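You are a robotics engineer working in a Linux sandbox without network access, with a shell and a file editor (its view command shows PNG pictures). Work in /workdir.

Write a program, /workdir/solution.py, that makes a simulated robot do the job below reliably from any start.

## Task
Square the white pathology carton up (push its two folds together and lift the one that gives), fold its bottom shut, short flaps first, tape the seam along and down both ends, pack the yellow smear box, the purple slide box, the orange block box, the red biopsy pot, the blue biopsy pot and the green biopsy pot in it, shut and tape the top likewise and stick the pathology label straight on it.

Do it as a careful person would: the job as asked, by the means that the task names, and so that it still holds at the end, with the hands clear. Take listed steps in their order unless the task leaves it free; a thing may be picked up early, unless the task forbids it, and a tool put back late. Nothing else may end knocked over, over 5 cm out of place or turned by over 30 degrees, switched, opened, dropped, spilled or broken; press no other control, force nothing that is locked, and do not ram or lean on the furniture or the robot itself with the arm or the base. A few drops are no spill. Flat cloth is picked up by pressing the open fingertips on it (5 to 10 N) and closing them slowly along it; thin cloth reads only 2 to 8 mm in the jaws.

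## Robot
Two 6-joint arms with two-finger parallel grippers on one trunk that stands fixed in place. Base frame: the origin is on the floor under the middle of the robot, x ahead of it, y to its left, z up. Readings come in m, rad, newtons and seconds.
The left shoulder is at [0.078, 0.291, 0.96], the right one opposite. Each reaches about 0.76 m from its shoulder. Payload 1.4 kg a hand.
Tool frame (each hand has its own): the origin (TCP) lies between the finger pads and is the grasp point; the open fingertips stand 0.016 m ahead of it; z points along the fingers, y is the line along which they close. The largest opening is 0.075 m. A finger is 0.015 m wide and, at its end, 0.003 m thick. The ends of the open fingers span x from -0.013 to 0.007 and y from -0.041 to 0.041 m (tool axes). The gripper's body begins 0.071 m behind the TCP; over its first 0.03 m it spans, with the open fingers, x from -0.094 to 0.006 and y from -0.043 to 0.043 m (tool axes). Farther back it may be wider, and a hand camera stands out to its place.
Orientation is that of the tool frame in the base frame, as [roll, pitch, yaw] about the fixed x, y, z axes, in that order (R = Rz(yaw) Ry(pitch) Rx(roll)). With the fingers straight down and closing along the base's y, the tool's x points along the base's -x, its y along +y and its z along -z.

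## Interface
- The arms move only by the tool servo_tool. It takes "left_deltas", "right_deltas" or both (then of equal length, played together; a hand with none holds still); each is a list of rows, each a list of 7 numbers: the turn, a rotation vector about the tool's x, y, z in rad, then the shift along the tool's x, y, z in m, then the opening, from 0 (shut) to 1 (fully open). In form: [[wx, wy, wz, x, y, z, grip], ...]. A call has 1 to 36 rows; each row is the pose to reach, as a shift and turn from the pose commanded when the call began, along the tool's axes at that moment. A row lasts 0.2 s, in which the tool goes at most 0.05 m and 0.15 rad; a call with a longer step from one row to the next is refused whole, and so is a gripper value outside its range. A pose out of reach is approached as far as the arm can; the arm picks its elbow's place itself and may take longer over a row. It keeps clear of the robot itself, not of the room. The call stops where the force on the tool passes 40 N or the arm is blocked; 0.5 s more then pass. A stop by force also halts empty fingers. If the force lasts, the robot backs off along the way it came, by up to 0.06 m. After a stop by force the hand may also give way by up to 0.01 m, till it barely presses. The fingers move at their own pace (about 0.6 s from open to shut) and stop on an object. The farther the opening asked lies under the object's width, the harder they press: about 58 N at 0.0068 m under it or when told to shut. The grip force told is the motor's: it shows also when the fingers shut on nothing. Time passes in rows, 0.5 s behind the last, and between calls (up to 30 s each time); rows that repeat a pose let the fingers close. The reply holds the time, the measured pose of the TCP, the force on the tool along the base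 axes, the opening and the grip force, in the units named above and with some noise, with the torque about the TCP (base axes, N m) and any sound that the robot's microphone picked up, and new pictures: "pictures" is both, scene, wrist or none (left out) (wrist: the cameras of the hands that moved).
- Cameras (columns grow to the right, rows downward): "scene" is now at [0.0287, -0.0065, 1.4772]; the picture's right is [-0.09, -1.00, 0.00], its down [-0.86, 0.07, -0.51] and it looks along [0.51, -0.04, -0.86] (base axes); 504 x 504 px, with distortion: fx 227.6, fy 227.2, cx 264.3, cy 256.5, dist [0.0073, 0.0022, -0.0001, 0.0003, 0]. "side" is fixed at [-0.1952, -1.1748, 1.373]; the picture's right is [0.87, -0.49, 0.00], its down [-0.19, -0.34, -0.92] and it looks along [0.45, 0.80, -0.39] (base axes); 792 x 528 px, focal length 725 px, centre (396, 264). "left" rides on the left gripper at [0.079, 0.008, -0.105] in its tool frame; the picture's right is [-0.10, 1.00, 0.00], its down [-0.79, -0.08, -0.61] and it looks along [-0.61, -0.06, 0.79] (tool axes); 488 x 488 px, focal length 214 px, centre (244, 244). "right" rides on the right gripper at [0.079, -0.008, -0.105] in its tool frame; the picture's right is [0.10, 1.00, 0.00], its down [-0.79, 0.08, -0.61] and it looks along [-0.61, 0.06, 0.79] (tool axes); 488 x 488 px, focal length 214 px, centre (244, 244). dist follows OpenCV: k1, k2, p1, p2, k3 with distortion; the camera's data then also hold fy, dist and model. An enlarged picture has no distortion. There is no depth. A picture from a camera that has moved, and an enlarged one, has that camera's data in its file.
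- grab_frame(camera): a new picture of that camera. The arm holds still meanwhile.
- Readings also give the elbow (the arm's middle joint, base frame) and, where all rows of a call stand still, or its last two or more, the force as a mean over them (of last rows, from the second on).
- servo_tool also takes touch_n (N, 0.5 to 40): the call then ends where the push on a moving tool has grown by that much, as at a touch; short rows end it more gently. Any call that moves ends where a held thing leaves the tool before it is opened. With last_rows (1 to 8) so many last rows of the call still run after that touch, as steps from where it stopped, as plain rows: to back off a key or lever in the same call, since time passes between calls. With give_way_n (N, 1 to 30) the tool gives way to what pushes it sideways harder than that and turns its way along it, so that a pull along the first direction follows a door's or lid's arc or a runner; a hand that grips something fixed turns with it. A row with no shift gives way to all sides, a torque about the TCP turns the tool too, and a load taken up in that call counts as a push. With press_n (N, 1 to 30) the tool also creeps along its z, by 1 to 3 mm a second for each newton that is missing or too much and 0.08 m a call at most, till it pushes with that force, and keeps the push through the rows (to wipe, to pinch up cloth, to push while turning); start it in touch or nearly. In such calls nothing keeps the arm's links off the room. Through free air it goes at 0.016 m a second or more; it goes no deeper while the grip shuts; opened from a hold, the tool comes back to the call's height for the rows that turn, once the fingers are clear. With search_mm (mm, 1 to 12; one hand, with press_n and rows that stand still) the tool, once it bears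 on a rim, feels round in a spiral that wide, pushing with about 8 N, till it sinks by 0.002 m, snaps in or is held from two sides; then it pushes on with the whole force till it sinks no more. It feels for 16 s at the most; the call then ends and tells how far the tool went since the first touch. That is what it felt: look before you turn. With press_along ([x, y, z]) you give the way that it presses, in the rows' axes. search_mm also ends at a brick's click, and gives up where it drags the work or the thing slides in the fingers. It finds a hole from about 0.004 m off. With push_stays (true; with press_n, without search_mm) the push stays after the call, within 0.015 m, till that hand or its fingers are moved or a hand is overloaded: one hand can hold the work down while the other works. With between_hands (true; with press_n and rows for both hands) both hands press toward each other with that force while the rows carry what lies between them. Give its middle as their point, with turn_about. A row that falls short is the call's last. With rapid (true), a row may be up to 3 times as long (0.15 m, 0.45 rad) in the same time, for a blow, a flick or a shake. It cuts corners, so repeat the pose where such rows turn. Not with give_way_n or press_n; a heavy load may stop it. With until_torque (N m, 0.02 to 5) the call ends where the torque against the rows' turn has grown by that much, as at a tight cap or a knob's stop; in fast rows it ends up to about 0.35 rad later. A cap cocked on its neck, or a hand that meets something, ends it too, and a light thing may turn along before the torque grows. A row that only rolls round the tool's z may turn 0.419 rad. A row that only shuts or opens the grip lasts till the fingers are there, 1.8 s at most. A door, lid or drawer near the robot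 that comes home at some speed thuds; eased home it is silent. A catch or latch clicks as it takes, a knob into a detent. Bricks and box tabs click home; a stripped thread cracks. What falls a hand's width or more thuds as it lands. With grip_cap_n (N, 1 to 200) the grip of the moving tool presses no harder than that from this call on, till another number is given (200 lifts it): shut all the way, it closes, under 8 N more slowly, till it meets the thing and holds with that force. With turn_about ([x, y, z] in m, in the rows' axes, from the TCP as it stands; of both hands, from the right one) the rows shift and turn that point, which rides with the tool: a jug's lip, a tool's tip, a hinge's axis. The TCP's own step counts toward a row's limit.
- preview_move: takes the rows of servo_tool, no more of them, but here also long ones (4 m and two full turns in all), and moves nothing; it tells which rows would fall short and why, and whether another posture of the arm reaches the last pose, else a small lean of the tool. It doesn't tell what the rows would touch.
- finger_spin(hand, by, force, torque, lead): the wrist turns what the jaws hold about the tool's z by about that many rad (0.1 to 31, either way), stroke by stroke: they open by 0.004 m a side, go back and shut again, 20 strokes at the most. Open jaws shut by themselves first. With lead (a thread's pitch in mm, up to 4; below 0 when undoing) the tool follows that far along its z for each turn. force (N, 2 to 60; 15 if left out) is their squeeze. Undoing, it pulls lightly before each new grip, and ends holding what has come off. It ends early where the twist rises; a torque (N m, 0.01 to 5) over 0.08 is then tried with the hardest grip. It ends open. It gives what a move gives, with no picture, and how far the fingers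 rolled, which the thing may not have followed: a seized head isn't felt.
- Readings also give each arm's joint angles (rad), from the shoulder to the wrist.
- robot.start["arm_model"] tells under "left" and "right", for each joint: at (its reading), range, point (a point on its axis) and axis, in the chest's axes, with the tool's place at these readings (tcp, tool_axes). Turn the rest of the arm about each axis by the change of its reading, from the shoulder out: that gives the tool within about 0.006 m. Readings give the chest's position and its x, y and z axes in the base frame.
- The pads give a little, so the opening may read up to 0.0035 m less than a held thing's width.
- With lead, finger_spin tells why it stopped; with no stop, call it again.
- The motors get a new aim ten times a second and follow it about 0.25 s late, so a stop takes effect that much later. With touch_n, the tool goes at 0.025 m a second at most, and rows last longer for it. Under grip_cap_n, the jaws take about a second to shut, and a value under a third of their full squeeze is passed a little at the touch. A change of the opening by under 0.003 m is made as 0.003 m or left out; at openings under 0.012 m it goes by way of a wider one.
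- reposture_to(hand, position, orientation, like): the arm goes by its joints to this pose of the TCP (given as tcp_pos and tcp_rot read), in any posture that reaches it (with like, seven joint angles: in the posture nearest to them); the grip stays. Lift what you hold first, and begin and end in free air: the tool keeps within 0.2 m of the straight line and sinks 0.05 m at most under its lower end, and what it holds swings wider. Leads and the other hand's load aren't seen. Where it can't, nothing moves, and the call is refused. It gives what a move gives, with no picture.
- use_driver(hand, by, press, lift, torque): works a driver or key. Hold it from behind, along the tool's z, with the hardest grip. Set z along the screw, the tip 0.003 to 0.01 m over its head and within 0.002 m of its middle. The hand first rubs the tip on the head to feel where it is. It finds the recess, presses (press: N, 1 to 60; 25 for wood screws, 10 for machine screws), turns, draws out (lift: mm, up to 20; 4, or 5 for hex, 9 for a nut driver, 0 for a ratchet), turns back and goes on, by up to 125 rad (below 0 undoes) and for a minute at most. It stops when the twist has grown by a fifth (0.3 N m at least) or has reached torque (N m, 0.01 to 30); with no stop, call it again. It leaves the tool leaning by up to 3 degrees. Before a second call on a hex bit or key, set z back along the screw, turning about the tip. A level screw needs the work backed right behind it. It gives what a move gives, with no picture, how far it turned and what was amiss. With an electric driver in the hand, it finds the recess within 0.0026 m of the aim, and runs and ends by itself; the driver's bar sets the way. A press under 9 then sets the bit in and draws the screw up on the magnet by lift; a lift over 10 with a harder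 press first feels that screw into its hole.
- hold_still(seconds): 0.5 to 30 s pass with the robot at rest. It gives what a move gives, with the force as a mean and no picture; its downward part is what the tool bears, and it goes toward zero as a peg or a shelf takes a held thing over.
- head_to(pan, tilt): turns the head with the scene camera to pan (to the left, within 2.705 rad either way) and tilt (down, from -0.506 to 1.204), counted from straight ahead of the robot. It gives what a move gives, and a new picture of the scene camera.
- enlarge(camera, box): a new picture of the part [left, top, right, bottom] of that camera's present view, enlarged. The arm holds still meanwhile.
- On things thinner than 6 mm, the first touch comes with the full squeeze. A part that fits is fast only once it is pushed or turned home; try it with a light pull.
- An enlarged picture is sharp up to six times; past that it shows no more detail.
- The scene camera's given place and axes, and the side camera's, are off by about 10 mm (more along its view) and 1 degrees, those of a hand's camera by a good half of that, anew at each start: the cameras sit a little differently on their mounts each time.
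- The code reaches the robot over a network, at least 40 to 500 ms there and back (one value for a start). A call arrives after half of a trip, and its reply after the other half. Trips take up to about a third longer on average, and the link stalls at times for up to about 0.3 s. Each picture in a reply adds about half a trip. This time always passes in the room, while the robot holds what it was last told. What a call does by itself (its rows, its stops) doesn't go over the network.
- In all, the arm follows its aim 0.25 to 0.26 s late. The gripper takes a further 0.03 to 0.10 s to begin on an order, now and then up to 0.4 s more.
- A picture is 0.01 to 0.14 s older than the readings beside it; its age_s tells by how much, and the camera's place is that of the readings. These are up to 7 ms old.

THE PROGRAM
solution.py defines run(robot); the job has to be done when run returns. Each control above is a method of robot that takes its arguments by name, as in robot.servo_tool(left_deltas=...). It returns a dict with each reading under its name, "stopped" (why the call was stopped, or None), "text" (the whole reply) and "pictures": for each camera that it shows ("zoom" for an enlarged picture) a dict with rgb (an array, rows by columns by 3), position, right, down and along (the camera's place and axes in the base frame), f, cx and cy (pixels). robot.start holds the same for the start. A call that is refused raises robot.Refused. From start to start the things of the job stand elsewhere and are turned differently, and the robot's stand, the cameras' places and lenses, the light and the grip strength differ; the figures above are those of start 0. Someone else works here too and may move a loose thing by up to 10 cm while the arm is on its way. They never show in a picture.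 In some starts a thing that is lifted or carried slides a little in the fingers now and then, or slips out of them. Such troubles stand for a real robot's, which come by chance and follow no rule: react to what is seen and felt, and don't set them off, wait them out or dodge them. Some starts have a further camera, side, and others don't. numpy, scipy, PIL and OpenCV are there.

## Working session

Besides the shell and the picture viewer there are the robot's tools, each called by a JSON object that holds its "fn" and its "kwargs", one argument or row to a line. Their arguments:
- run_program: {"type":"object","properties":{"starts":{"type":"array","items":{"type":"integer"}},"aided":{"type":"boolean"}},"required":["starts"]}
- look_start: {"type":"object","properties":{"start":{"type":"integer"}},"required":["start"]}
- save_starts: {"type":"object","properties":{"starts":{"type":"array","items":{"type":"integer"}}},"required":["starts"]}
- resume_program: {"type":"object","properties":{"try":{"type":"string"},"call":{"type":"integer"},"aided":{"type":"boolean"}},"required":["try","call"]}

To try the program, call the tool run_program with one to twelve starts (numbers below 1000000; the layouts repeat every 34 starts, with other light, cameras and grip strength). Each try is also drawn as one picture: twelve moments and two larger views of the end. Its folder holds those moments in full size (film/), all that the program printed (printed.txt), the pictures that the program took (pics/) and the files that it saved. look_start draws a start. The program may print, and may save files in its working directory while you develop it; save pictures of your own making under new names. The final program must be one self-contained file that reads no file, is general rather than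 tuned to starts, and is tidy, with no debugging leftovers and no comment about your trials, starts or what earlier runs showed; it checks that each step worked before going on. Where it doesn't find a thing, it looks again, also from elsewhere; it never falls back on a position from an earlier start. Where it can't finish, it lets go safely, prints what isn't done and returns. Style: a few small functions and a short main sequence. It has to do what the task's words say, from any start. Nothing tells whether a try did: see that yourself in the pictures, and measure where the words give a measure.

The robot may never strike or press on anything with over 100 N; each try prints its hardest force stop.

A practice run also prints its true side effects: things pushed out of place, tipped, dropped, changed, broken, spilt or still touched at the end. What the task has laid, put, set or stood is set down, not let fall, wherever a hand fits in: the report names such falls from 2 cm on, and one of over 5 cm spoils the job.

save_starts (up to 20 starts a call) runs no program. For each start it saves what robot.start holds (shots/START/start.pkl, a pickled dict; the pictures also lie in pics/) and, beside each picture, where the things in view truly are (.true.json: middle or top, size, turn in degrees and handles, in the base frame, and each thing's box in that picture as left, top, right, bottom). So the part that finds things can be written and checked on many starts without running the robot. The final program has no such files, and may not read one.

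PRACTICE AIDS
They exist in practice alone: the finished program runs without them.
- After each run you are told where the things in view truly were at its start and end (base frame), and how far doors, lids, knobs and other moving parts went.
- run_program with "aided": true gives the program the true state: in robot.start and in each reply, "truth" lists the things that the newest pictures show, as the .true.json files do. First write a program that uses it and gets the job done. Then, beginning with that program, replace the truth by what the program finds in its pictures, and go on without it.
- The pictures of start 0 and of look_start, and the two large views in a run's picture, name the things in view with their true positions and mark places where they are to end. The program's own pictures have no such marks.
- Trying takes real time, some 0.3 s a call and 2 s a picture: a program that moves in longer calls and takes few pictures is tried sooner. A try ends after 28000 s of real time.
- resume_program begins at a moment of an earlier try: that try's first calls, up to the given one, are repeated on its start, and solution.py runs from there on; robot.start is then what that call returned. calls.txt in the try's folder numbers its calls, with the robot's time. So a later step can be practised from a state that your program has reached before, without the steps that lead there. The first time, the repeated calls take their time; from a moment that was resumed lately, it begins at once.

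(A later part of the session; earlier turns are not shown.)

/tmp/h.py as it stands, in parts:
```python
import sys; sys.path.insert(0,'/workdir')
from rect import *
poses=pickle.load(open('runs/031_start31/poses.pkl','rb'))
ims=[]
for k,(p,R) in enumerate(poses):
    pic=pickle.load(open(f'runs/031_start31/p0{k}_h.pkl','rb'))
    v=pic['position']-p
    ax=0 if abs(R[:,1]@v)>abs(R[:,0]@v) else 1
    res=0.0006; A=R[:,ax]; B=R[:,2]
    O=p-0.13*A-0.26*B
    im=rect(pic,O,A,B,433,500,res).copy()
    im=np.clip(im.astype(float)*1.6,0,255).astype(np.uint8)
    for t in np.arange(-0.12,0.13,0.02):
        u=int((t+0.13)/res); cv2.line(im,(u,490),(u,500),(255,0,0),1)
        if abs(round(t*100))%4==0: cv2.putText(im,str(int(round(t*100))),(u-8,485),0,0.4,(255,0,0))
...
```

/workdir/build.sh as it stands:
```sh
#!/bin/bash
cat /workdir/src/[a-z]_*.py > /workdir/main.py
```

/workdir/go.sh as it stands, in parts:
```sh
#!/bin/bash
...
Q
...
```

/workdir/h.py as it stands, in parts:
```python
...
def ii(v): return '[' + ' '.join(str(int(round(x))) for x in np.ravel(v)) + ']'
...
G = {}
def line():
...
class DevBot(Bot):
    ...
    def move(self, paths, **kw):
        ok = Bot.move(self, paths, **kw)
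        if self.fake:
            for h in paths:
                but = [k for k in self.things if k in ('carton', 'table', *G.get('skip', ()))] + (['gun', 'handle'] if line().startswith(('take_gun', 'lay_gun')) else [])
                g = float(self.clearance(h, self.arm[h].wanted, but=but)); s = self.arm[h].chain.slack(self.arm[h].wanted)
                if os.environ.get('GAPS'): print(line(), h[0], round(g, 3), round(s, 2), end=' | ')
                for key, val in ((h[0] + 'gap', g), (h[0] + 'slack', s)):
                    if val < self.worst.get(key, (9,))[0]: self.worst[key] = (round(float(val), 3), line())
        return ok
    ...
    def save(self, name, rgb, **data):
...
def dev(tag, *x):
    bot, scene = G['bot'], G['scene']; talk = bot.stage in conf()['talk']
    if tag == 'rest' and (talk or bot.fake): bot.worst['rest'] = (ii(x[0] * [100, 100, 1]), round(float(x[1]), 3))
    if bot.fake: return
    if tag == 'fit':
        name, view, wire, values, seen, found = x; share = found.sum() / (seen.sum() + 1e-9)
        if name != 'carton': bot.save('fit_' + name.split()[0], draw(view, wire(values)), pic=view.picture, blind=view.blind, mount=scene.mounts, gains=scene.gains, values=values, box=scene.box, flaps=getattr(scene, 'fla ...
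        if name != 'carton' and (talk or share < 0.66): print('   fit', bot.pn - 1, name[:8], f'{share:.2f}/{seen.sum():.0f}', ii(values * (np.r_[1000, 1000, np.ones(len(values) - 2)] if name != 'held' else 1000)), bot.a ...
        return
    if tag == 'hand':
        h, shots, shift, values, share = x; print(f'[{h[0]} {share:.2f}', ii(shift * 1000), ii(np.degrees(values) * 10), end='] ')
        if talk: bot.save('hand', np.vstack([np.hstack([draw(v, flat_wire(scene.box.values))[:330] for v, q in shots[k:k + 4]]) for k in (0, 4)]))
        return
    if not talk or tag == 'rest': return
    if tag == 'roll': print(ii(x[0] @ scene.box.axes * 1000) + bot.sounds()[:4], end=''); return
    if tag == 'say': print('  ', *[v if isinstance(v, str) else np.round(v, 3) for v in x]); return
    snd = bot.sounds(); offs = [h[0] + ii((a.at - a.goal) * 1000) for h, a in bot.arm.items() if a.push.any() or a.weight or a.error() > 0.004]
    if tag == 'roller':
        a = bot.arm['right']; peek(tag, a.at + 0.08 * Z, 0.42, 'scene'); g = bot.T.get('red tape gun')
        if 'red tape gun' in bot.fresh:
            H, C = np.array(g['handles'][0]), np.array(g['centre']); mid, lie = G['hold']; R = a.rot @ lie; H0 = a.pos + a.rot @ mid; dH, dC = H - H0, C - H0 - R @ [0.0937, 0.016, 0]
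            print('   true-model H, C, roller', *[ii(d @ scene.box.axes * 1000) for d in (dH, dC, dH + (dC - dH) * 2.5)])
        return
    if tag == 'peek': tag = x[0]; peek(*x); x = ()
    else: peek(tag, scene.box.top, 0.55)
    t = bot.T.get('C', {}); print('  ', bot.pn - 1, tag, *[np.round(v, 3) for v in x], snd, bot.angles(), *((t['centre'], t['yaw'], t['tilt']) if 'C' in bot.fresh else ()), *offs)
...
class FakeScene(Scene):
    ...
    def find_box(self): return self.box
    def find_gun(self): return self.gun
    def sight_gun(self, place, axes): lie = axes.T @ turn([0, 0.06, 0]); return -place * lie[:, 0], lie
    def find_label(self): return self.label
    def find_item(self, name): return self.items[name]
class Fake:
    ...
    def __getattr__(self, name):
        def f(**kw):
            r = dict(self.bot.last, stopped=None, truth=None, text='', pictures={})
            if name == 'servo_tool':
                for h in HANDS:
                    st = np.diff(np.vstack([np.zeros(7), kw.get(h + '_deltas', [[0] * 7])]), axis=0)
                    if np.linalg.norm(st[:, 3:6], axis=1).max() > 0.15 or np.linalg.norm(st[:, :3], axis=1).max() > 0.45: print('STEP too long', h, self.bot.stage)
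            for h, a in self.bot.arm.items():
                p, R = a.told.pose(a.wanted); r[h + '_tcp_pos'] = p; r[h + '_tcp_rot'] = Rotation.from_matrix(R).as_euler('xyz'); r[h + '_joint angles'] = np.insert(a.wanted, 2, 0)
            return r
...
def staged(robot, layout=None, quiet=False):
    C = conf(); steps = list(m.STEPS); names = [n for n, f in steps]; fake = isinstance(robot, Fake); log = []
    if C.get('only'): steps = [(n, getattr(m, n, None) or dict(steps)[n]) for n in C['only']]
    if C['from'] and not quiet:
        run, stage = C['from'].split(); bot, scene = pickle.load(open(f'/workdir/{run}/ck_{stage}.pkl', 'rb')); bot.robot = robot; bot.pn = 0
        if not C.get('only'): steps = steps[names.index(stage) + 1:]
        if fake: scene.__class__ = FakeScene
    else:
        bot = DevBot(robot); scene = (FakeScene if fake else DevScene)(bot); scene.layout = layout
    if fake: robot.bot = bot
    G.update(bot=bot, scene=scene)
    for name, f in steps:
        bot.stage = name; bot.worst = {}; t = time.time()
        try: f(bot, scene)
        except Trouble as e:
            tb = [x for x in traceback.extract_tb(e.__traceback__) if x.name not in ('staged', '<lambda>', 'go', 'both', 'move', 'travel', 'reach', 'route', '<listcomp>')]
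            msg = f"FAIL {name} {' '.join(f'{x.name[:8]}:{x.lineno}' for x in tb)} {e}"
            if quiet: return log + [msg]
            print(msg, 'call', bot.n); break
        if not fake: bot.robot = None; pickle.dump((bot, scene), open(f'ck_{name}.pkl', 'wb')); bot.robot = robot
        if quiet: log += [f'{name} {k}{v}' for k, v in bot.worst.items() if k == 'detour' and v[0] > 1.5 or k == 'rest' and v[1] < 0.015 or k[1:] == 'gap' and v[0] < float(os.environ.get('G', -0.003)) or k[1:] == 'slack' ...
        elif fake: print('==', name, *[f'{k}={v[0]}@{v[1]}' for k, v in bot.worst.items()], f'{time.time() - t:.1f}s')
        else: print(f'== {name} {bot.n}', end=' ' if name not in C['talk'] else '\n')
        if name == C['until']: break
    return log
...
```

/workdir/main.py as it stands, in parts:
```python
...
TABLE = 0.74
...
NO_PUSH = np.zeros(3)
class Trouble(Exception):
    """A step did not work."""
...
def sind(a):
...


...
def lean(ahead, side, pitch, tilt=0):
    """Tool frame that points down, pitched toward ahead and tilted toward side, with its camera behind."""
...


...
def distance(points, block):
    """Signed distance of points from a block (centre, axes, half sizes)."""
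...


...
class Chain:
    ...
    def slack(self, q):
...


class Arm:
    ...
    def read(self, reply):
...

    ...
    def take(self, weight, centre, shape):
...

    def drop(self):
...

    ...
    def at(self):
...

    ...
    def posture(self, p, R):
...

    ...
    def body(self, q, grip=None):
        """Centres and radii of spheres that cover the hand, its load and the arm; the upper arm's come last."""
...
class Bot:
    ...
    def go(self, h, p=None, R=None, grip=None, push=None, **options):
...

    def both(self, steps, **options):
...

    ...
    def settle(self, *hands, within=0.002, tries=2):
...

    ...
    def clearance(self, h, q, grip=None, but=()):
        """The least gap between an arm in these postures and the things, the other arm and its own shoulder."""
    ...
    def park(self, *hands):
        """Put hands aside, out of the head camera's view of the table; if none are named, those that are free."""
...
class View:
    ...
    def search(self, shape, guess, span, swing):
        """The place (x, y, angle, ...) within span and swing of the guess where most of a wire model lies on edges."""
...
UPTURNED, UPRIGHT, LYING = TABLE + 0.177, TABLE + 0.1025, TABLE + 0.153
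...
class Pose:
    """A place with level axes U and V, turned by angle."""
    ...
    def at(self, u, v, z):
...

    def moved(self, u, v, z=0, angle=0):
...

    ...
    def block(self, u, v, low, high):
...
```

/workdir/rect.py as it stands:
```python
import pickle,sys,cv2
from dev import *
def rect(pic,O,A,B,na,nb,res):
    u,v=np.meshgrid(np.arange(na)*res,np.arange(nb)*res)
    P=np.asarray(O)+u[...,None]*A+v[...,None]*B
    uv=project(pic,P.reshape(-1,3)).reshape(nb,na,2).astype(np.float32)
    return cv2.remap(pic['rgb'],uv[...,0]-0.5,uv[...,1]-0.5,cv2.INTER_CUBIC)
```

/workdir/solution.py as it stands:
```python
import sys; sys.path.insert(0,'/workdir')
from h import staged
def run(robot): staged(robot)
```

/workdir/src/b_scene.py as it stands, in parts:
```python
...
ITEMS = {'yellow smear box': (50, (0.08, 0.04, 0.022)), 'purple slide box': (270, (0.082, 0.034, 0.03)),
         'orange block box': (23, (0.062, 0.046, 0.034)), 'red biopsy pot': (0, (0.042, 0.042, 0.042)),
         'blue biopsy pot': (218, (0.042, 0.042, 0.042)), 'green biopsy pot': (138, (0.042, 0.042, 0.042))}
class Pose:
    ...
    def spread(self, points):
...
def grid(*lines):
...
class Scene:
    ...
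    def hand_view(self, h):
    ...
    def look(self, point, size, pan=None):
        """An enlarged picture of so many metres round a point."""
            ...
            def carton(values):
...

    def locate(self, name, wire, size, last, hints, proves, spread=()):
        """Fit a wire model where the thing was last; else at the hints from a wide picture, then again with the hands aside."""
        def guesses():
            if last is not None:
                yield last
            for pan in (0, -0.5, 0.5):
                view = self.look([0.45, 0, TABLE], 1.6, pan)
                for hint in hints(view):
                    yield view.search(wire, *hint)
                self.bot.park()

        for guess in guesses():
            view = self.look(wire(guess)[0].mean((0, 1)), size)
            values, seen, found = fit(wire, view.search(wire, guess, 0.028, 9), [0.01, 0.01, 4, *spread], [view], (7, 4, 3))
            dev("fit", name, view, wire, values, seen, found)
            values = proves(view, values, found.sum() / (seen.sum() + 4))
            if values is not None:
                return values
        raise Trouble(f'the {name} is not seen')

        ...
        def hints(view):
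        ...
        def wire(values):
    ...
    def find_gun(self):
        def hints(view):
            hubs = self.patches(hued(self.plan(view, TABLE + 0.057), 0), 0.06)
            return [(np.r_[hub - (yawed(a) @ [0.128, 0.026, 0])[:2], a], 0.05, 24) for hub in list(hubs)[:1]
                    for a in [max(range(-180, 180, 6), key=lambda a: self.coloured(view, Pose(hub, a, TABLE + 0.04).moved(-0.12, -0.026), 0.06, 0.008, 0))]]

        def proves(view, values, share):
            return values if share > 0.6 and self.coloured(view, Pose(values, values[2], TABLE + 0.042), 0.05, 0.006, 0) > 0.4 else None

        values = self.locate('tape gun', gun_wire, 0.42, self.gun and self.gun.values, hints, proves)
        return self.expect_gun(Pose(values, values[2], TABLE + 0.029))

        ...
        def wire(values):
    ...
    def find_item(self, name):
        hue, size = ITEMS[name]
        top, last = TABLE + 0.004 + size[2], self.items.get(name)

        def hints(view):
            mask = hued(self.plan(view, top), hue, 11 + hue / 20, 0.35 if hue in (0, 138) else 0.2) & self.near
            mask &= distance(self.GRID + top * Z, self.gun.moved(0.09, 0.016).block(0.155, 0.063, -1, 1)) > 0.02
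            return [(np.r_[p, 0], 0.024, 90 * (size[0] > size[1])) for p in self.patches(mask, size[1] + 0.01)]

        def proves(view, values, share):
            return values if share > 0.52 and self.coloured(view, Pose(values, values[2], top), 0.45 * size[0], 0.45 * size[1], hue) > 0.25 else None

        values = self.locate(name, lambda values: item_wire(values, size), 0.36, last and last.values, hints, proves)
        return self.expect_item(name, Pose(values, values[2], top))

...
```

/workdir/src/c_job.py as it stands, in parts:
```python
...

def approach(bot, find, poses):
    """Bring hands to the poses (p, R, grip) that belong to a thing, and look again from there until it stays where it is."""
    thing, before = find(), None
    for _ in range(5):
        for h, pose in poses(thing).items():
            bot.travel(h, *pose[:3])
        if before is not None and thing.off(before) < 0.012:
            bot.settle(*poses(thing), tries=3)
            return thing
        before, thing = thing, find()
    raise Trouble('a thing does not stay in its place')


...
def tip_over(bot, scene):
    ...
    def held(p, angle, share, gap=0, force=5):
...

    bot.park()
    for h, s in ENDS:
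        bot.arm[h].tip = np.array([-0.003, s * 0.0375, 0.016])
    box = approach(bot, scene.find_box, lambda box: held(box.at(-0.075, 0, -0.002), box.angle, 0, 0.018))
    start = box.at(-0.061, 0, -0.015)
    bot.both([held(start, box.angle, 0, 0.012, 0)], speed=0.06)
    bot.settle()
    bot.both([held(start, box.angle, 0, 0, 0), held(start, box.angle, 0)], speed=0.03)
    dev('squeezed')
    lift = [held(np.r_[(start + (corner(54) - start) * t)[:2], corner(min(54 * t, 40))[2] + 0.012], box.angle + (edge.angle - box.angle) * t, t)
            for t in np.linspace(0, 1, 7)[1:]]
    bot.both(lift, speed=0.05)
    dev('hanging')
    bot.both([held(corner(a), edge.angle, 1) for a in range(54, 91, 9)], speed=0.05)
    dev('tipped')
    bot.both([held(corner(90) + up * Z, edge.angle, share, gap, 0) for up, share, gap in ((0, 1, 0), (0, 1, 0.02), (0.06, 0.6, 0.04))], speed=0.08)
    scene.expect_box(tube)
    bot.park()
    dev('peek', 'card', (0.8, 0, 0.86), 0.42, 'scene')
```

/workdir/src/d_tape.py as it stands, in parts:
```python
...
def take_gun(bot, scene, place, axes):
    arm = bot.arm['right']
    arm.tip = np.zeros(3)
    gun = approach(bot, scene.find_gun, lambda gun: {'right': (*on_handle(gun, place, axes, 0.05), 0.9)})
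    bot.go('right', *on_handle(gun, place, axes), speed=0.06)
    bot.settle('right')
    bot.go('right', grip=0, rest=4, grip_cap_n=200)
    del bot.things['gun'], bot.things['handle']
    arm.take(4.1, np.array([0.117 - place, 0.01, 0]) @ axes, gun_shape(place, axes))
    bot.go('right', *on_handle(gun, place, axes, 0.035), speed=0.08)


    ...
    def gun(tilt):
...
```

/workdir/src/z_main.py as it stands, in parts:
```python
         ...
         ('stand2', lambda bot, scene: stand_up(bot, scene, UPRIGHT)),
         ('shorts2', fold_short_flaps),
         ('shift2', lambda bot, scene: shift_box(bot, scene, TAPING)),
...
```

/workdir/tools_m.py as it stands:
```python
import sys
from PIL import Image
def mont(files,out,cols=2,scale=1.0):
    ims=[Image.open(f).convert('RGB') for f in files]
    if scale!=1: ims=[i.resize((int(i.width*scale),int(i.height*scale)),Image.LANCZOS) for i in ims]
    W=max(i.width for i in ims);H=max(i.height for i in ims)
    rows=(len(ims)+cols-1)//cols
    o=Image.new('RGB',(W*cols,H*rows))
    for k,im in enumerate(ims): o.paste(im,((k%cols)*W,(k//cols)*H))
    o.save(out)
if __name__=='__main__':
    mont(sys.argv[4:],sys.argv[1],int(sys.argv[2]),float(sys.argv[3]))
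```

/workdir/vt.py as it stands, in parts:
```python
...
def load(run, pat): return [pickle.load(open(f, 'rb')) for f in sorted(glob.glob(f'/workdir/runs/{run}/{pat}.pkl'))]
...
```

{"fn": "resume_program", "kwargs": {
  "try": "runs/090_start31",
  "call": 388,
  "aided": true
}}

```text
start 31: the program ran to its end; ended at 792 s after 47 calls; force stops 0; side effects: none; picture: runs/092_start31/film.png
truly, at the start (base frame, m): white pathology carton middle [0.418, -0.034, 0.742], turned -77.0 degrees; yellow smear box middle [0.347, 0.215, 0.755], turned 24.0 degrees; white pathology carton inside top [0.375, -0.044, 0.818], turned -77.0 degrees; purple slide box middle [0.283, 0.373, 0.759], turned 25.0 degrees; orange block box middle [0.315, 0.294, 0.761], turned 18.0 degrees; red biopsy pot middle [0.371, 0.408, 0.765], turned 22.0 degrees; blue biopsy pot middle [0.403, 0.33, 0.765], turned 22.0 degrees; green biopsy pot middle [0.435, 0.251, 0.765], turned 22.0 degrees; pathology label middle [0.34, -0.571, 0.815], turned -72.0 degrees; specimen tray middle [0.352, 0.309, 0.746], turned 22.0 degrees; white pathology carton left bottom flap middle [0.328, -0.019, 0.748], turned to 0.0 degrees (shut 90.0, open 0.0); white pathology carton front bottom flap middle [0.332, -0.054, 0.742], turned to 0.0 degrees (shut 90.0, open 0.0); white pathology carton left wall middle [0.41, 0.0, 0.748], turned to 2.0 degrees (shut 90.0, open 0.0); white pathology carton back bottom flap middle [0.366, -0.2, 0.751], turned to 0.0 degrees (shut 90.0, open 0.0); white pathology carton back wall middle [0.453, -0.18, 0.751], turned to 178.0 degrees (shut 90.0, open 0.0); white pathology carton left top flap middle [0.493, 0.02, 0.748], turned to 0.0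 degrees (shut 90.0, open 0.0)
truly, at the end (base frame, m): white pathology carton middle [0.492, 0.045, 0.792], turned -70.0 degrees; yellow smear box middle [0.347, 0.215, 0.755], turned 24.0 degrees; white pathology carton inside top [0.42, 0.018, 0.748], turned -70.0 degrees; purple slide box middle [0.283, 0.373, 0.759], turned 25.0 degrees; orange block box middle [0.315, 0.294, 0.761], turned 18.0 degrees; red biopsy pot middle [0.371, 0.408, 0.765], turned 22.0 degrees; blue biopsy pot middle [0.403, 0.33, 0.765], turned 22.0 degrees; green biopsy pot middle [0.435, 0.251, 0.765], turned 22.0 degrees; pathology label middle [0.34, -0.571, 0.815], turned -72.0 degrees; label feeder middle [0.365, -0.564, 0.777], turned -72.0 degrees; specimen tray middle [0.352, 0.309, 0.746], turned 22.0 degrees; red tape gun middle [0.36, -0.304, 0.769], turned 55.0 degrees; disinfectant spray trigger middle [0.63, 0.73, 0.979], turned to -0.0 degrees (shut 0.0, open 22.0); pink patient top middle [0.607, -0.603, 0.784], its own corners (two of the hem, then the upper outer ends) [[0.616, -0.697, 0.744], [0.588, -0.593, 0.742], [0.736, -0.684, 0.752], [0.548, -0.672, 0.741]], the middle of its top edge [0.64, -0.493, 0.744], 12% lying open; sponge middle [0.64, 0.62, 0.82]; disinfectant spray middle [0.63, 0.767, 0.917], turned 0.0 degrees
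truly, parts that move: white pathology carton left bottom flap turns from 90 (shut) to 0 (open) degrees: 0 at the start, 0 to 90 on the way, 90 at the end; white pathology carton front bottom flap turns from 90 (shut) to 0 (open) degrees: 0 at the start, 0 to 90.3 on the way, 90.2 at the end; white pathology carton left wall turns from 90 (shut) to 0 (open) degrees: 2 at the start, 2 to 88.8 on the way, 88.8 at the end; white pathology carton back bottom flap turns from 90 (shut) to 0 (open) degrees: 0 at the start, 0 to 90.3 on the way, 90.3 at the end; white pathology carton back wall turns from 90 (shut) to 0 (open) degrees: 178 at the start, 91.2 to 178 on the way, 91.2 at the end; white pathology carton left top flap turns from 90 (shut) to 0 (open) degrees: 0 at the start, 0 to 0 on the way, 0 at the end; white pathology carton front top flap turns from 90 (shut) to 0 (open) degrees: 0.3 at the start, -9.6 to 4.6 on the way, -0.4 at the end; white pathology carton right wall turns from 90 (shut) to 0 (open) degrees: 88.8 at the start, 88.8 to 88.8 on the way, 88.8 at the end
   fit 0 carton2 0.70/400 [511 -42 56 0 63 81 88 43] 
   fit 1 carton2 0.72/142 [515 -42 56 -4 65 78 80 41] bbf=90 fbf=90 lbf=90 ltf=0 lw=89 rbf=90 rw=89
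   2 squeezed  bbf=90 fbf=90 lbf=90 lw=89 rbf=90 rtf=-0 rw=89 [0.469, -0.106, 0.867] -34.0 90 l[-2 2 8] r[-6 -3 -19]
   3 hanging  fbf=90 ftf=0 lbf=90 lw=89 rbf=90 rtf=-0 rw=89 [0.38, 0.003, 0.962] -79.0 163 l[3 1 4] r[-6 -1 -11]
   4 tipped  fbf=90 ftf=0 lbf=90 lw=89 rbf=90 rtf=-0 rw=89 [0.488, 0.022, 0.895] -81.0 180 l[2 5 9] r[-11 2 12]
   5 card   [0.488, 0.021, 0.895] -81.0 180 l[-3 1 -6] r[-1 -2 -1]
== tipover 415
   fit 6 carton2 0.77/406 [488 21 9 -8 -4 0 2 -3] 
   fit 7 carton2 0.75/298 [488 22 9 -7 -3 -1 61 -4] btf=1 fbf=90 ftf=0 ltf=0 lw=89 rtf=-0 rw=89
   8 carried  btf=1 bw=91 fbf=90 ftf=-1 ltf=0 lw=89 rtf=-0 rw=89 [0.479, 0.032, 0.866] -71.0 110 l[-4 0 -6] r[3 -1 -1]
== stand2 435
```

```bash
cd /workdir && R=runs/092_start31; python tools_m.py v/b.png 2 0.6 $R/p002_sq*.png $R/p003_h*.png $R/p004_t*.png $R/p008_c*.png && python - <<'E'
from PIL import Image
a=Image.open('/workdir/v/b.png'); b=Image.open('/workdir/runs/092_start31/p005_card.png').resize((634,634),Image.LANCZOS)
c=Image.new('RGB',(a.width+634,max(a.height,634))); c.paste(a,(0,0)); c.paste(b,(a.width,0)); c.save('/workdir/v/a.png')
E
```

```text
(no output)
```

View /workdir/v/a.png

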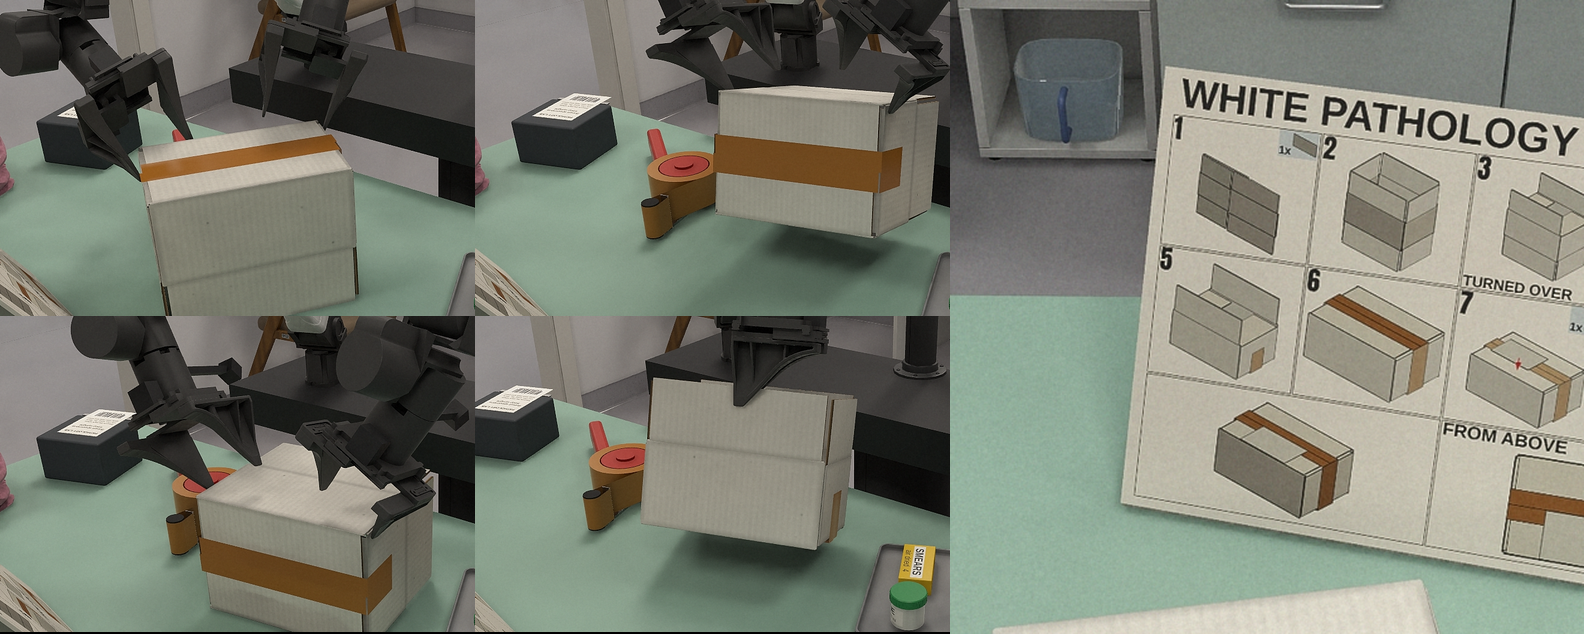

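```bash
cd /workdir && cat > s7.py <<'E'
import pickle, sys
from h import *
bot, scene = pickle.load(open('runs/092_start31/ck_stand2.pkl','rb'))
arm=bot.arm['left']; arm.tip=np.zeros(3); FLOOR=TABLE+0.0065
def ev(box,u,v,z,p,t,width):
    q=arm.posture(box.at(u,v,FLOOR+z-box.top[2]),lean(-box.V,box.U,p,t))
    if q is None: return 'unreachable'
    c,r=arm.body(q,width/0.075); out=[]
    for (du,dv,a,b) in ((0.0765,0,0.0015,0.11),(-0.0765,0,0.0015,0.11),(0,0.1115,0.075,0.0015),(0,-0.1115,0.075,0.0015)):
        g=distance(c,box.moved(du,dv).block(a,b,-0.1,0.076))-r; out.append(f'{g.min()*1000:4.0f}({g.argmin():2d})')
    return ' '.join(out)+f' slack {arm.chain.slack(q):.2f} q2 {q[2]:.2f}'
if __name__=='__main__':
  print(len(arm.FINGER),len(arm.PALM))
  box=Pose((0.425,0),20,UPRIGHT)
  for a in [(0,-0.06,0.22,38,0,.04),(0,-0.06,0.15,38,0,.04),(0,-0.05,0.09,30,0,.04),(0.01,-0.035,0.065,20,5,.04),(0,-0.022,0.04,11,0,.056),(0,-0.015,0.04,5,0,.056),
    (0.036,-0.022,0.034,11,20,.05),(-0.038,-0.022,0.04,11,-20,.044),(0.034,-0.022,0.034,11,15,.05),(-0.034,-0.022,0.04,11,-15,.044),(0,-0.06,0.048,32,0,.042),(0.03,-0.072,0.05,37,16,.052),(-0.03,-0.072,0.05,37,-16,.052),(0.03,-0.072,0.05,42,16,.052)]:
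    print(a,ev(box,*a))
E
python s7.py; python - <<'E'
import json
for t in json.load(open('/workdir/shots/31/pics/000_scene.true.json')) if True else []:
    print(t) if isinstance(t,dict) and any(k in t['name'] for k in ('tray','pot','label')) else None
E
```

```text
26 30
(0, -0.06, 0.22, 38, 0, 0.04)   61( 0)   61(26)   67(70)   52(35) slack 0.74 q2 1.12
(0, -0.06, 0.15, 38, 0, 0.04)   34(21)   34(47)   16(70)   29(40) slack 1.01 q2 1.36
(0, -0.05, 0.09, 30, 0, 0.04)   30(21)   30(62)   10(70)   12(46) slack 0.98 q2 1.33
(0.01, -0.035, 0.065, 20, 5, 0.04)   24(21)   31(52)    6(70)   10(46) slack 0.86 q2 1.23
(0, -0.022, 0.04, 11, 0, 0.056)   22(21)   22(51)    6(70)   10(52) slack 0.63 q2 1.02
(0, -0.015, 0.04, 5, 0, 0.056)   22(21)   22(51)    9(70)    5(82) slack 0.46 q2 0.85
(0.036, -0.022, 0.034, 11, 20, 0.05)    4(21)   22(69)    6(70)   10(52) slack 0.94 q2 1.24
(-0.038, -0.022, 0.04, 11, -20, 0.044)   -1(82)    5(47)    6(70)    5(82) slack 0.35 q2 0.77
(0.034, -0.022, 0.034, 11, 15, 0.05)    2(21)   34(68)    6(70)   10(52) slack 0.85 q2 1.16
(-0.034, -0.022, 0.04, 11, -15, 0.044)   11(82)    5(47)    6(70)    9(82) slack 0.44 q2 0.87
(0, -0.06, 0.048, 32, 0, 0.042)   29(21)   29(51)   19(70)    3(46) slack 1.15 q2 1.38
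(0.03, -0.072, 0.05, 37, 16, 0.052)    7(21)   29(52)   27(70)   -1(46) slack 1.23 q2 1.53
(-0.03, -0.072, 0.05, 37, -16, 0.052)   19(82)    7(47)   27(70)   -1(46) slack 1.01 q2 1.35
(0.03, -0.072, 0.05, 42, 16, 0.052)    6(21)   29(52)   25(70)    8(46) slack 1.26 q2 1.63
```

```bash
cd /workdir && cat > src/e_pack.py <<'E'


# ---------------------------------------------------------------- the contents

# For each thing: its place in the carton (u, v), the hand's pitch and tilt there, and how far ahead of its middle it is held.
BERTHS = {'yellow smear box': (0.035, -0.021, 11, 17, 0.024), 'purple slide box': (-0.036, -0.021, 11, -17, 0.024),
          'orange block box': (0, -0.021, 11, 0, 0.016), 'red biopsy pot': (0, -0.024, 13, 0, 0),
          'blue biopsy pot': (0.03, -0.071, 41, 16, 0), 'green biopsy pot': (-0.03, -0.071, 41, -16, 0)}


def item_grasp(bot, item, name):
    """The left hand's pose on a thing, with room round the hand and as near as can be to the pitch that it will have in the carton."""
    arm, (length, width, _), (*_, pitch, _, ahead) = bot.arm['left'], ITEMS[name][1], BERTHS[name]
    found = []
    for angle, more in grid(np.arange(0, 360, 20 if length == width else 180), [-20, -10, 0, 10, 20]):
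        way = item.moved(0, 0, 0, angle)
        p, R = way.at(ahead, 0, 0.002), lean(way.U, way.V, pitch + more)
        postures = [arm.posture(p + up * Z, R) for up in (0, 0.06)]
        if all(q is not None for q in postures):
            room = bot.clearance('left', np.array(postures), (width + 0.022) / 0.075, (name, 'table')).min()
            found.append((abs(more) / 2000 - min(room, 0.015) - 0.05 * min(0.3, *map(arm.chain.slack, postures)), p, R))
    if not found:
        raise Trouble(f'the {name} is out of reach')
    return min(found, key=lambda grasp: grasp[0])[1:]


def holds(arm, width):
    return abs(arm.width - width) < 0.006


def take_item(bot, scene, name):
    arm, size = bot.arm['left'], ITEMS[name][1]

    def over(item):
        p, R = item_grasp(bot, item, name)
        return {'left': (p + 0.06 * Z, R, (size[1] + 0.022) / 0.075)}

    arm.tip = np.zeros(3)
    item = approach(bot, lambda: scene.find_item(name), over, lambda: scene.find_item(name, 'left'))
    bot.go('left', arm.goal - 0.035 * Z)
    bot.settle('left')
    bot.go('left', arm.goal - 0.025 * Z, speed=0.05)
    bot.settle('left', tries=1)
    bot.go('left', grip=0, rest=7, grip_cap_n=10)
    dev('peek', 'gripped', arm.at, 0.3)
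    arm.take(0.4, NO_PUSH, np.column_stack([(item.spread(grid(*[[0.012 - s / 2, s / 2 - 0.012] for s in size[:2]], [0.012 - size[2]])) - arm.p) @ arm.R, [0.013] * 4]))
    arm.grip = size[1] / 0.075 - 0.15
    del bot.things[name]
    if not (holds(arm, size[1]) and bot.go('left', arm.goal + 0.06 * Z) and holds(arm, size[1])):
        raise Trouble(f'the {name} is not in the hand')


def put_item(bot, scene, name):
    """Lower the held thing down the middle of the carton, lean it toward its place and set it down."""
    arm, (_, width, height), (u, v, pitch, tilt, _) = bot.arm['left'], ITEMS[name][1], BERTHS[name]

    def inside(box, u, v, z, pitch, tilt=0):
        return box.at(u, v, z - 0.096), lean(-box.V, box.U, pitch, tilt), None

    def way_down(box):
        low = height + 0.006 + 0.02 * sind(abs(tilt))
        way = [inside(box, 0, -0.06, 0.24, 38), inside(box, 0, -0.06, 0.15, 38)]
        if name == 'red biopsy pot':
            return way + [inside(box, 0, -0.061, 0.09, 35), inside(box, 0, -0.061, low + 0.006, 35), inside(box, u, v, low, pitch)]
        return way + [inside(box, 0, min(v, -0.05), 0.09, max(pitch, 30)), inside(box, u / 2, min(v, -0.035), low + 0.025, max(pitch, 20), tilt / 2), inside(box, u, v, low, pitch, tilt)]

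    way = way_down(approach(bot, scene.find_box, lambda box: {'left': way_down(box)[0]}))
    for part in (way[1:3], way[3:4], way[4:]):
        bot.move({'left': part}, speed=0.08, spin=0.4)
        bot.settle('left', within=0.003, tries=1)
    dev('peek', 'low', arm.at, 0.3, 'left')
    if not holds(arm, width):
        raise Trouble(f'the {name} has slipped out of the hand')
    arm.drop()
    bot.go('left', grip=(width + 0.01) / 0.075, rest=4, grip_cap_n=200)
    bot.move({'left': [(arm.goal - 0.02 * arm.R[:, 2],), way[2], *way[1::-1]]}, speed=0.1)
    dev('peek', 'packed', arm.at, 0.3, 'left')
    dev('items')


def pack(bot, scene):
    for name in ITEMS:
        take_item(bot, scene, name)
        put_item(bot, scene, name)
    bot.park()
E
python - <<'E'
p='/workdir/src/c_job.py'; s=open(p).read()
s=s.replace('''def approach(bot, find, poses):
    """Bring hands to the poses (p, R, grip) that belong to a thing, and look again from there until it stays where it is."""''','''def approach(bot, find, poses, again=None):
    """Bring hands to the poses (p, R, grip) that belong to a thing, and look again from there until it stays where it is."""''')
s=s.replace("before, thing = thing, find()","before, thing = thing, (again or find)()")
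s=s.replace("""    dev('peek', 'card', (0.8, 0, 0.86), 0.42, 'scene')\n""","")
s=s.replace("bot.both([held(start, box.angle, 0, 0, 0), held(start, box.angle, 0)], speed=0.03)","bot.both([held(start, box.angle, 0, -0.003, 0), held(start, box.angle, 0)], speed=0.03)")
open(p,'w').write(s)
p='/workdir/src/b_scene.py'; s=open(p).read()
s=s.replace('''    def locate(self, name, wire, size, last, hints, proves, spread=()):
        """Fit a wire model where the thing was last; else at the hints from a wide picture, then again with the hands aside."""
        def guesses():
            if last is not None:
                yield last
            for pan in (0, -0.5, 0.5):
                view = self.look([0.45, 0, TABLE], 1.6, pan)
                for hint in hints(view):
                    yield view.search(wire, *hint)
                self.bot.park()

        for guess in guesses():
            view = self.look(wire(guess)[0].mean((0, 1)), size)
''','''    def locate(self, name, wire, size, last, hints, proves, spread=(), hand=None):
        """Fit a wire model where the thing was last; else at the hints from a wide picture, then again with the hands aside."""
        def guesses():
            if hand:
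                yield last, hand
            if last is not None:
                yield last, None
            for pan in (0, -0.5, 0.5):
                view = self.look([0.45, 0, TABLE], 1.6, pan)
                for hint in hints(view):
                    yield view.search(wire, *hint), None
                self.bot.park()

        for guess, camera in guesses():
            view = self.hand_view(camera) if camera else self.look(wire(guess)[0].mean((0, 1)), size)
''')
s=s.replace("def find_item(self, name):","def find_item(self, name, hand=None):").replace("last and last.values, hints, proves)\n        return self.expect_item","last and last.values, hints, proves, hand=hand)\n        return self.expect_item")
s=s.replace("def find_gun(self):","def find_gun(self, hand=None):").replace("self.gun and self.gun.values, hints, proves)","self.gun and self.gun.values, hints, proves, hand=hand)")
open(p,'w').write(s)
p='/workdir/src/d_tape.py'; s=open(p).read()
s=s.replace("0.05), 0.9)})","0.05), 0.9)}, lambda: scene.find_gun('right'))")
open(p,'w').write(s)
p='/workdir/src/z_main.py'; s=open(p).read()
s=s.replace("         ('shorts2', fold_short_flaps),","         ('pack', pack), ('shorts2', fold_short_flaps),")
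open(p,'w').write(s)
p='/workdir/h.py'; s=open(p).read()
s=s.replace("def find_gun(self): return","def find_gun(self, hand=None): return").replace("def find_item(self, name): return","def find_item(self, name, hand=None): return")
s=s.replace("    if tag == 'roller':","""    if tag == 'items':
        print('  ', *[k.split()[0] + ii((np.array(bot.T[k]['centre']) - scene.box.top) @ scene.box.axes * 1000 + [0, 0, 96]) + f"t{bot.T[k].get('tilt', 0):.0f}" for k in ITEMS if k in bot.fresh and k not in bot.things]); return
    if tag == 'roller':""")
s=s.replace("r[h + '_joint angles'] = np.insert(a.wanted, 2, 0)","r[h + '_joint angles'] = np.insert(a.wanted, 2, 0); r[h + '_gripper_width'] = 0.075 * a.grip")
s=s.replace("    G.update(bot=bot, scene=scene)\n","    G.update(bot=bot, scene=scene)\n    if fake: m.holds = lambda *a: True\n")
s=s.replace("(['gun', 'handle'] if line().startswith(('take_gun', 'lay_gun')) else [])","(['gun', 'handle'] if line().startswith(('take_gun', 'lay_gun')) else list(ITEMS) if line().startswith('take_ite') else [])")
open(p,'w').write(s)
E
./go.sh "runs/092_start31 stand2" pack "pack" 31
```

```text
== pack lgap=0.025@take_ite:1428 lslack=0.413@put_item:1459 detour=1.7@put_item:1451 10.6s
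```

```bash
cd /workdir && sed -i "s/^def pack(bot, scene):/def pack(bot, scene):\n    dev('peek', 'card', (0.82, -0.12, 0.8), 0.25, 'scene')/" src/e_pack.py && ./go.sh "runs/092_start31 stand2" pack "pack" none
```

```text
(no output)
```

{"fn": "resume_program", "kwargs": {
  "try": "runs/092_start31",
  "call": 435,
  "aided": true
}}

```text
start 31: the program ran to its end; ended at 1091 s after 188 calls; force stops 0; side effects: none; picture: runs/093_start31/film.png
truly, at the start (base frame, m): white pathology carton middle [0.418, -0.034, 0.742], turned -77.0 degrees; yellow smear box middle [0.347, 0.215, 0.755], turned 24.0 degrees; white pathology carton inside top [0.375, -0.044, 0.818], turned -77.0 degrees; purple slide box middle [0.283, 0.373, 0.759], turned 25.0 degrees; orange block box middle [0.315, 0.294, 0.761], turned 18.0 degrees; red biopsy pot middle [0.371, 0.408, 0.765], turned 22.0 degrees; blue biopsy pot middle [0.403, 0.33, 0.765], turned 22.0 degrees; green biopsy pot middle [0.435, 0.251, 0.765], turned 22.0 degrees; pathology label middle [0.34, -0.571, 0.815], turned -72.0 degrees; specimen tray middle [0.352, 0.309, 0.746], turned 22.0 degrees; white pathology carton left bottom flap middle [0.328, -0.019, 0.748], turned to 0.0 degrees (shut 90.0, open 0.0); white pathology carton front bottom flap middle [0.332, -0.054, 0.742], turned to 0.0 degrees (shut 90.0, open 0.0); white pathology carton left wall middle [0.41, 0.0, 0.748], turned to 2.0 degrees (shut 90.0, open 0.0); white pathology carton back bottom flap middle [0.366, -0.2, 0.751], turned to 0.0 degrees (shut 90.0, open 0.0); white pathology carton back wall middle [0.453, -0.18, 0.751], turned to 178.0 degrees (shut 90.0, open 0.0); white pathology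 carton left top flap middle [0.493, 0.02, 0.748], turned to 0.0 degrees (shut 90.0, open 0.0)
truly, at the end (base frame, m): white pathology carton middle [0.479, 0.057, 0.792], turned -70.0 degrees; yellow smear box middle [0.448, 0.048, 0.758], turned -70.0 degrees; purple slide box middle [0.352, 0.026, 0.761], turned -68.0 degrees; orange block box middle [0.403, 0.03, 0.761], turned -76.0 degrees; red biopsy pot middle [0.43, -0.017, 0.768], turned -37.0 degrees; blue biopsy pot middle [0.402, 0.332, 0.765], turned 16.0 degrees; green biopsy pot middle [0.435, 0.251, 0.765], turned 22.0 degrees; pathology label middle [0.34, -0.571, 0.815], turned -72.0 degrees; specimen tray middle [0.352, 0.309, 0.746], turned 22.0 degrees; white pathology carton left top flap middle [0.368, 0.135, 0.877], turned to -1.5 degrees (shut 90.0, open 0.0); white pathology carton left wall middle [0.368, 0.134, 0.792], turned to 88.8 degrees (shut 90.0, open 0.0); label feeder middle [0.365, -0.564, 0.777], turned -72.0 degrees; white pathology carton left bottom flap middle [0.382, 0.098, 0.746], turned to 89.8 degrees (shut 90.0, open 0.0); white pathology carton front top flap middle [0.479, 0.057, 0.881], turned to -0.4 degrees (shut 90.0, open 0.0); white pathology carton front bottom flap middle [0.443, 0.044, 0.742], turned to 90.1 degrees (shut 90.0, open 0.0); white pathology carton back bottom flap middle [0.371, 0.014, 0.742], turned to 90.1 degrees (shut 90.0, open 0.0)
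truly, parts that move: white pathology carton left bottom flap turns from 90 (shut) to 0 (open) degrees: 0 at the start, 0 to 90 on the way, 89.8 at the end; white pathology carton front bottom flap turns from 90 (shut) to 0 (open) degrees: 0 at the start, 0 to 90.3 on the way, 90.1 at the end; white pathology carton left wall turns from 90 (shut) to 0 (open) degrees: 2 at the start, 2 to 88.8 on the way, 88.8 at the end; white pathology carton back bottom flap turns from 90 (shut) to 0 (open) degrees: 0 at the start, 0 to 90.3 on the way, 90.1 at the end; white pathology carton back wall turns from 90 (shut) to 0 (open) degrees: 178 at the start, 91.2 to 178 on the way, 91.2 at the end; white pathology carton left top flap turns from 90 (shut) to 0 (open) degrees: 0 at the start, -1.5 to 0 on the way, -1.5 at the end; white pathology carton front top flap turns from 90 (shut) to 0 (open) degrees: 0.3 at the start, -9.6 to 4.6 on the way, -0.4 at the end; white pathology carton right wall turns from 90 (shut) to 0 (open) degrees: 88.8 at the start, 88.8 to 88.8 on the way, 88.8 at the end
0 lw=89 [0.492, 0.045, 0.792] -70.0 90 l[3 3 0] r[0 4 -7]
   fit 13 carton2 0.92/357 [420 18 19 2 77 -1 2 1] fbf=90 ftf=-0 lbf=90 ltf=0 lw=89
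   fit 14 carton2 0.88/335 [422 17 20 0 78 0 2 0] btf=1 bw=91 ftf=-0 ltf=0 rbf=90 rtf=-0 rw=89
   15 low  bbf=90 btf=1 bw=91 fbf=90 lbf=90 rbf=90 rw=89 [0.488, 0.05, 0.792] -69.0 90 l[-6 6 -4] r[0 4 -7]
   16 packed  bbf=90 btf=1 bw=91 ftf=-0 ltf=-2 rbf=90 rtf=-1 rw=89 [0.488, 0.051, 0.792] -69.0 90 l[-2 -1 -27] r[0 4 -6]
   yellow[38 9 11]t0 purple[-50 14 14]t3
   fit 17 orange b 0.94/35 [314 295 20] 
   fit 18 orange b 0.57/79 [304 299 18] 
   fit 19 orange b 0.56/72 [305 296 18] 
   20 gripped  bbf=90 bw=91 fbf=90 lbf=90 ltf=-2 lw=89 [0.488, 0.051, 0.792] -69.0 90 r[-1 5 -6]
   fit 21 carton2 0.92/355 [415 25 20 3 75 -1 2 -4] btf=1 fbf=90 ftf=-0 lbf=90 ltf=-2 lw=89
   fit 22 carton2 0.90/320 [415 24 20 3 75 0 2 -3] btf=1 bw=91 ftf=-0 ltf=-2 rbf=90 rtf=-1 rw=89
   23 low  bbf=90 bw=91 fbf=90 ftf=-0 rbf=90 rtf=-6 rw=89 [0.488, 0.051, 0.792] -69.0 90 l[9 -11 16] r[-1 5 -5]
   24 packed  bbf=90 btf=1 bw=91 ftf=-0 ltf=-1 rbf=90 rtf=-1 rw=89 [0.482, 0.053, 0.792] -71.0 90 l[-1 1 -36] r[-1 6 -6]
   yellow[40 7 11]t0 purple[-56 20 14]t3 orange[-9 -10 26]t30
   fit 25 red biop 0.00/0 [341 381 -18] 
   fit 26 red biop 1.00/46 [369 409 -9] 
   fit 27 red biop 0.96/26 [361 412 0] 
   fit 28 red biop 0.75/28 [355 414 -6] 
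   fit 29 red biop 1.00/23 [359 413 -9] 
   30 gripped  fbf=90 lbf=90 ltf=-1 lw=89 [0.482, 0.053, 0.792] -71.0 90 r[-1 6 -5]
   fit 31 carton2 0.92/380 [407 28 19 2 71 0 3 -3] ftf=-0 lbf=90 ltf=-1 lw=89
   fit 32 carton2 0.88/348 [407 29 19 0 72 1 3 -4] btf=1 bw=91 ftf=-0 ltf=-1 rbf=90 rtf=-1 rw=89
   33 low  bbf=90 btf=1 bw=91 fbf=90 ftf=-0 rbf=90 rtf=-4 rw=89 [0.479, 0.057, 0.792] -70.0 90 l[7 -6 6] r[-1 6 -5]
   34 packed  bbf=90 btf=1 bw=91 ftf=-0 ltf=-2 rbf=90 rtf=-1 rw=89 [0.479, 0.057, 0.792] -70.0 90 l[-3 1 -24] r[-1 6 -5]
   yellow[45 4 11]t0 purple[-53 16 14]t3 orange[-3 2 14]t0 red[7 -51 21]t0
   fit 35 blue bio 1.00/1 [373 302 -3] 
   fit 36 blue bio 1.00/3 [369 304 -9] 
   fit 37 blue bio 1.00/46 [402 330 6] 
   fit 38 blue bio 0.57/35 [391 334 15] 
   fit 39 blue bio 1.00/30 [402 330 3] 
   40 gripped  bbf=90 fbf=90 ftf=-0 lbf=90 ltf=-2 lw=89 [0.479, 0.057, 0.792] -70.0 90 l[5 2 3] r[-1 7 -5]
   NOTE 623 pack ['stopped in row 3 (left hand): the held thing left the tool; the commanded pose is now the measured one']
FAIL pack pack:1468 take_ite:1434 the blue biopsy pot is not in the hand call 623
```

```bash
cd /workdir && R=runs/093_start31; head -c 1500 $R/printed.txt; python tools_m.py v/a.png 4 0.8 $R/p000_card.png $R/p018_fit*.png $R/p027_fit*.png $R/p038_fit*.png $R/p023_low.png $R/p034_packed.png $R/p030_gr*.png $R/p040_gr*.png
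```

```text
   0 card   [0.492, 0.045, 0.792] -70.0 90 l[-5 -1 -6] r[2 -1 -7]
   fit 1 yellow s 1.00/101 [346 216 24] 
   fit 2 yellow s 0.56/91 [340 218 24] 
   3 gripped  bbf=90 bw=91 fbf=90 lbf=90 ltf=0 lw=89 [0.492, 0.045, 0.792] -70.0 90 r[1 1 -8]
   fit 4 carton2 0.95/427 [419 17 19 2 -3 -1 3 1] bbf=90 bw=91 fbf=90 ftf=-0 lbf=90 ltf=0 lw=89
   fit 5 carton2 0.94/312 [420 18 19 2 76 -1 3 0] bbf=90 btf=1 bw=91 ftf=-0 ltf=0 rbf=90 rtf=-0 rw=89
   6 low  bbf=90 bw=91 fbf=90 ftf=-0 lbf=90 rbf=90 rw=89 [0.492, 0.045, 0.792] -70.0 90 l[0 -1 1] r[0 2 -8]
   7 packed  bbf=90 btf=1 bw=91 ftf=-0 ltf=0 rbf=90 rtf=-0 rw=89 [0.492, 0.045, 0.792] -70.0 90 l[-1 -3 -10] r[0 2 -8]
   yellow[41 2 11]t0
   fit 8 purple s 0.00/0 [254 345 17] 
   fit 9 purple s 0.00/0 [240 326 6] 
   fit 10 purple s 0.97/108 [282 373 26] 
   fit 11 purple s 0.64/90 [273 374 24] 
   12 gripped  bbf=90 fbf=90 lbf=90 ltf=0 lw=89 [0.492, 0.045, 0.792] -70.0 90 l[3 3 0] r[0 4 -7]
   fit 13 carton2 0.92/357 [420 18 19 2 77 -1 2 1] fbf=90 ftf=-0 lbf=90 ltf=0 lw=89
   fit 14 carton2 0.88/335 [422 17 20 0 78 0 2 0] btf=1 bw=91 ftf=-0 ltf=0 rbf=90 rtf=-0 rw=89
   15 low  bbf=90 btf=1 bw=91 fbf=90 lbf=90 rbf=90 rw=89 [0.488, 0.05, 0.792] -69.0 90 l[-6 6 -4] r[0 4 -7]
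   16 packed  bbf=90 btf=1 bw=91 ftf=-0 ltf=-2 rbf=90 rtf=-1 rw=89 [0.488, 0.051, 0.792] -69.0 90 l[-2 -1 -27] r[0 4 -6]
   yellow[38 9 11]t0 purple[-50 14 14]t3
   fit 17 orange b 0.94/35 [314 295 20] 
   fit 18 orange b 0.57/79 [304 299 18] 
   fit 19 orange b 0.56/
```

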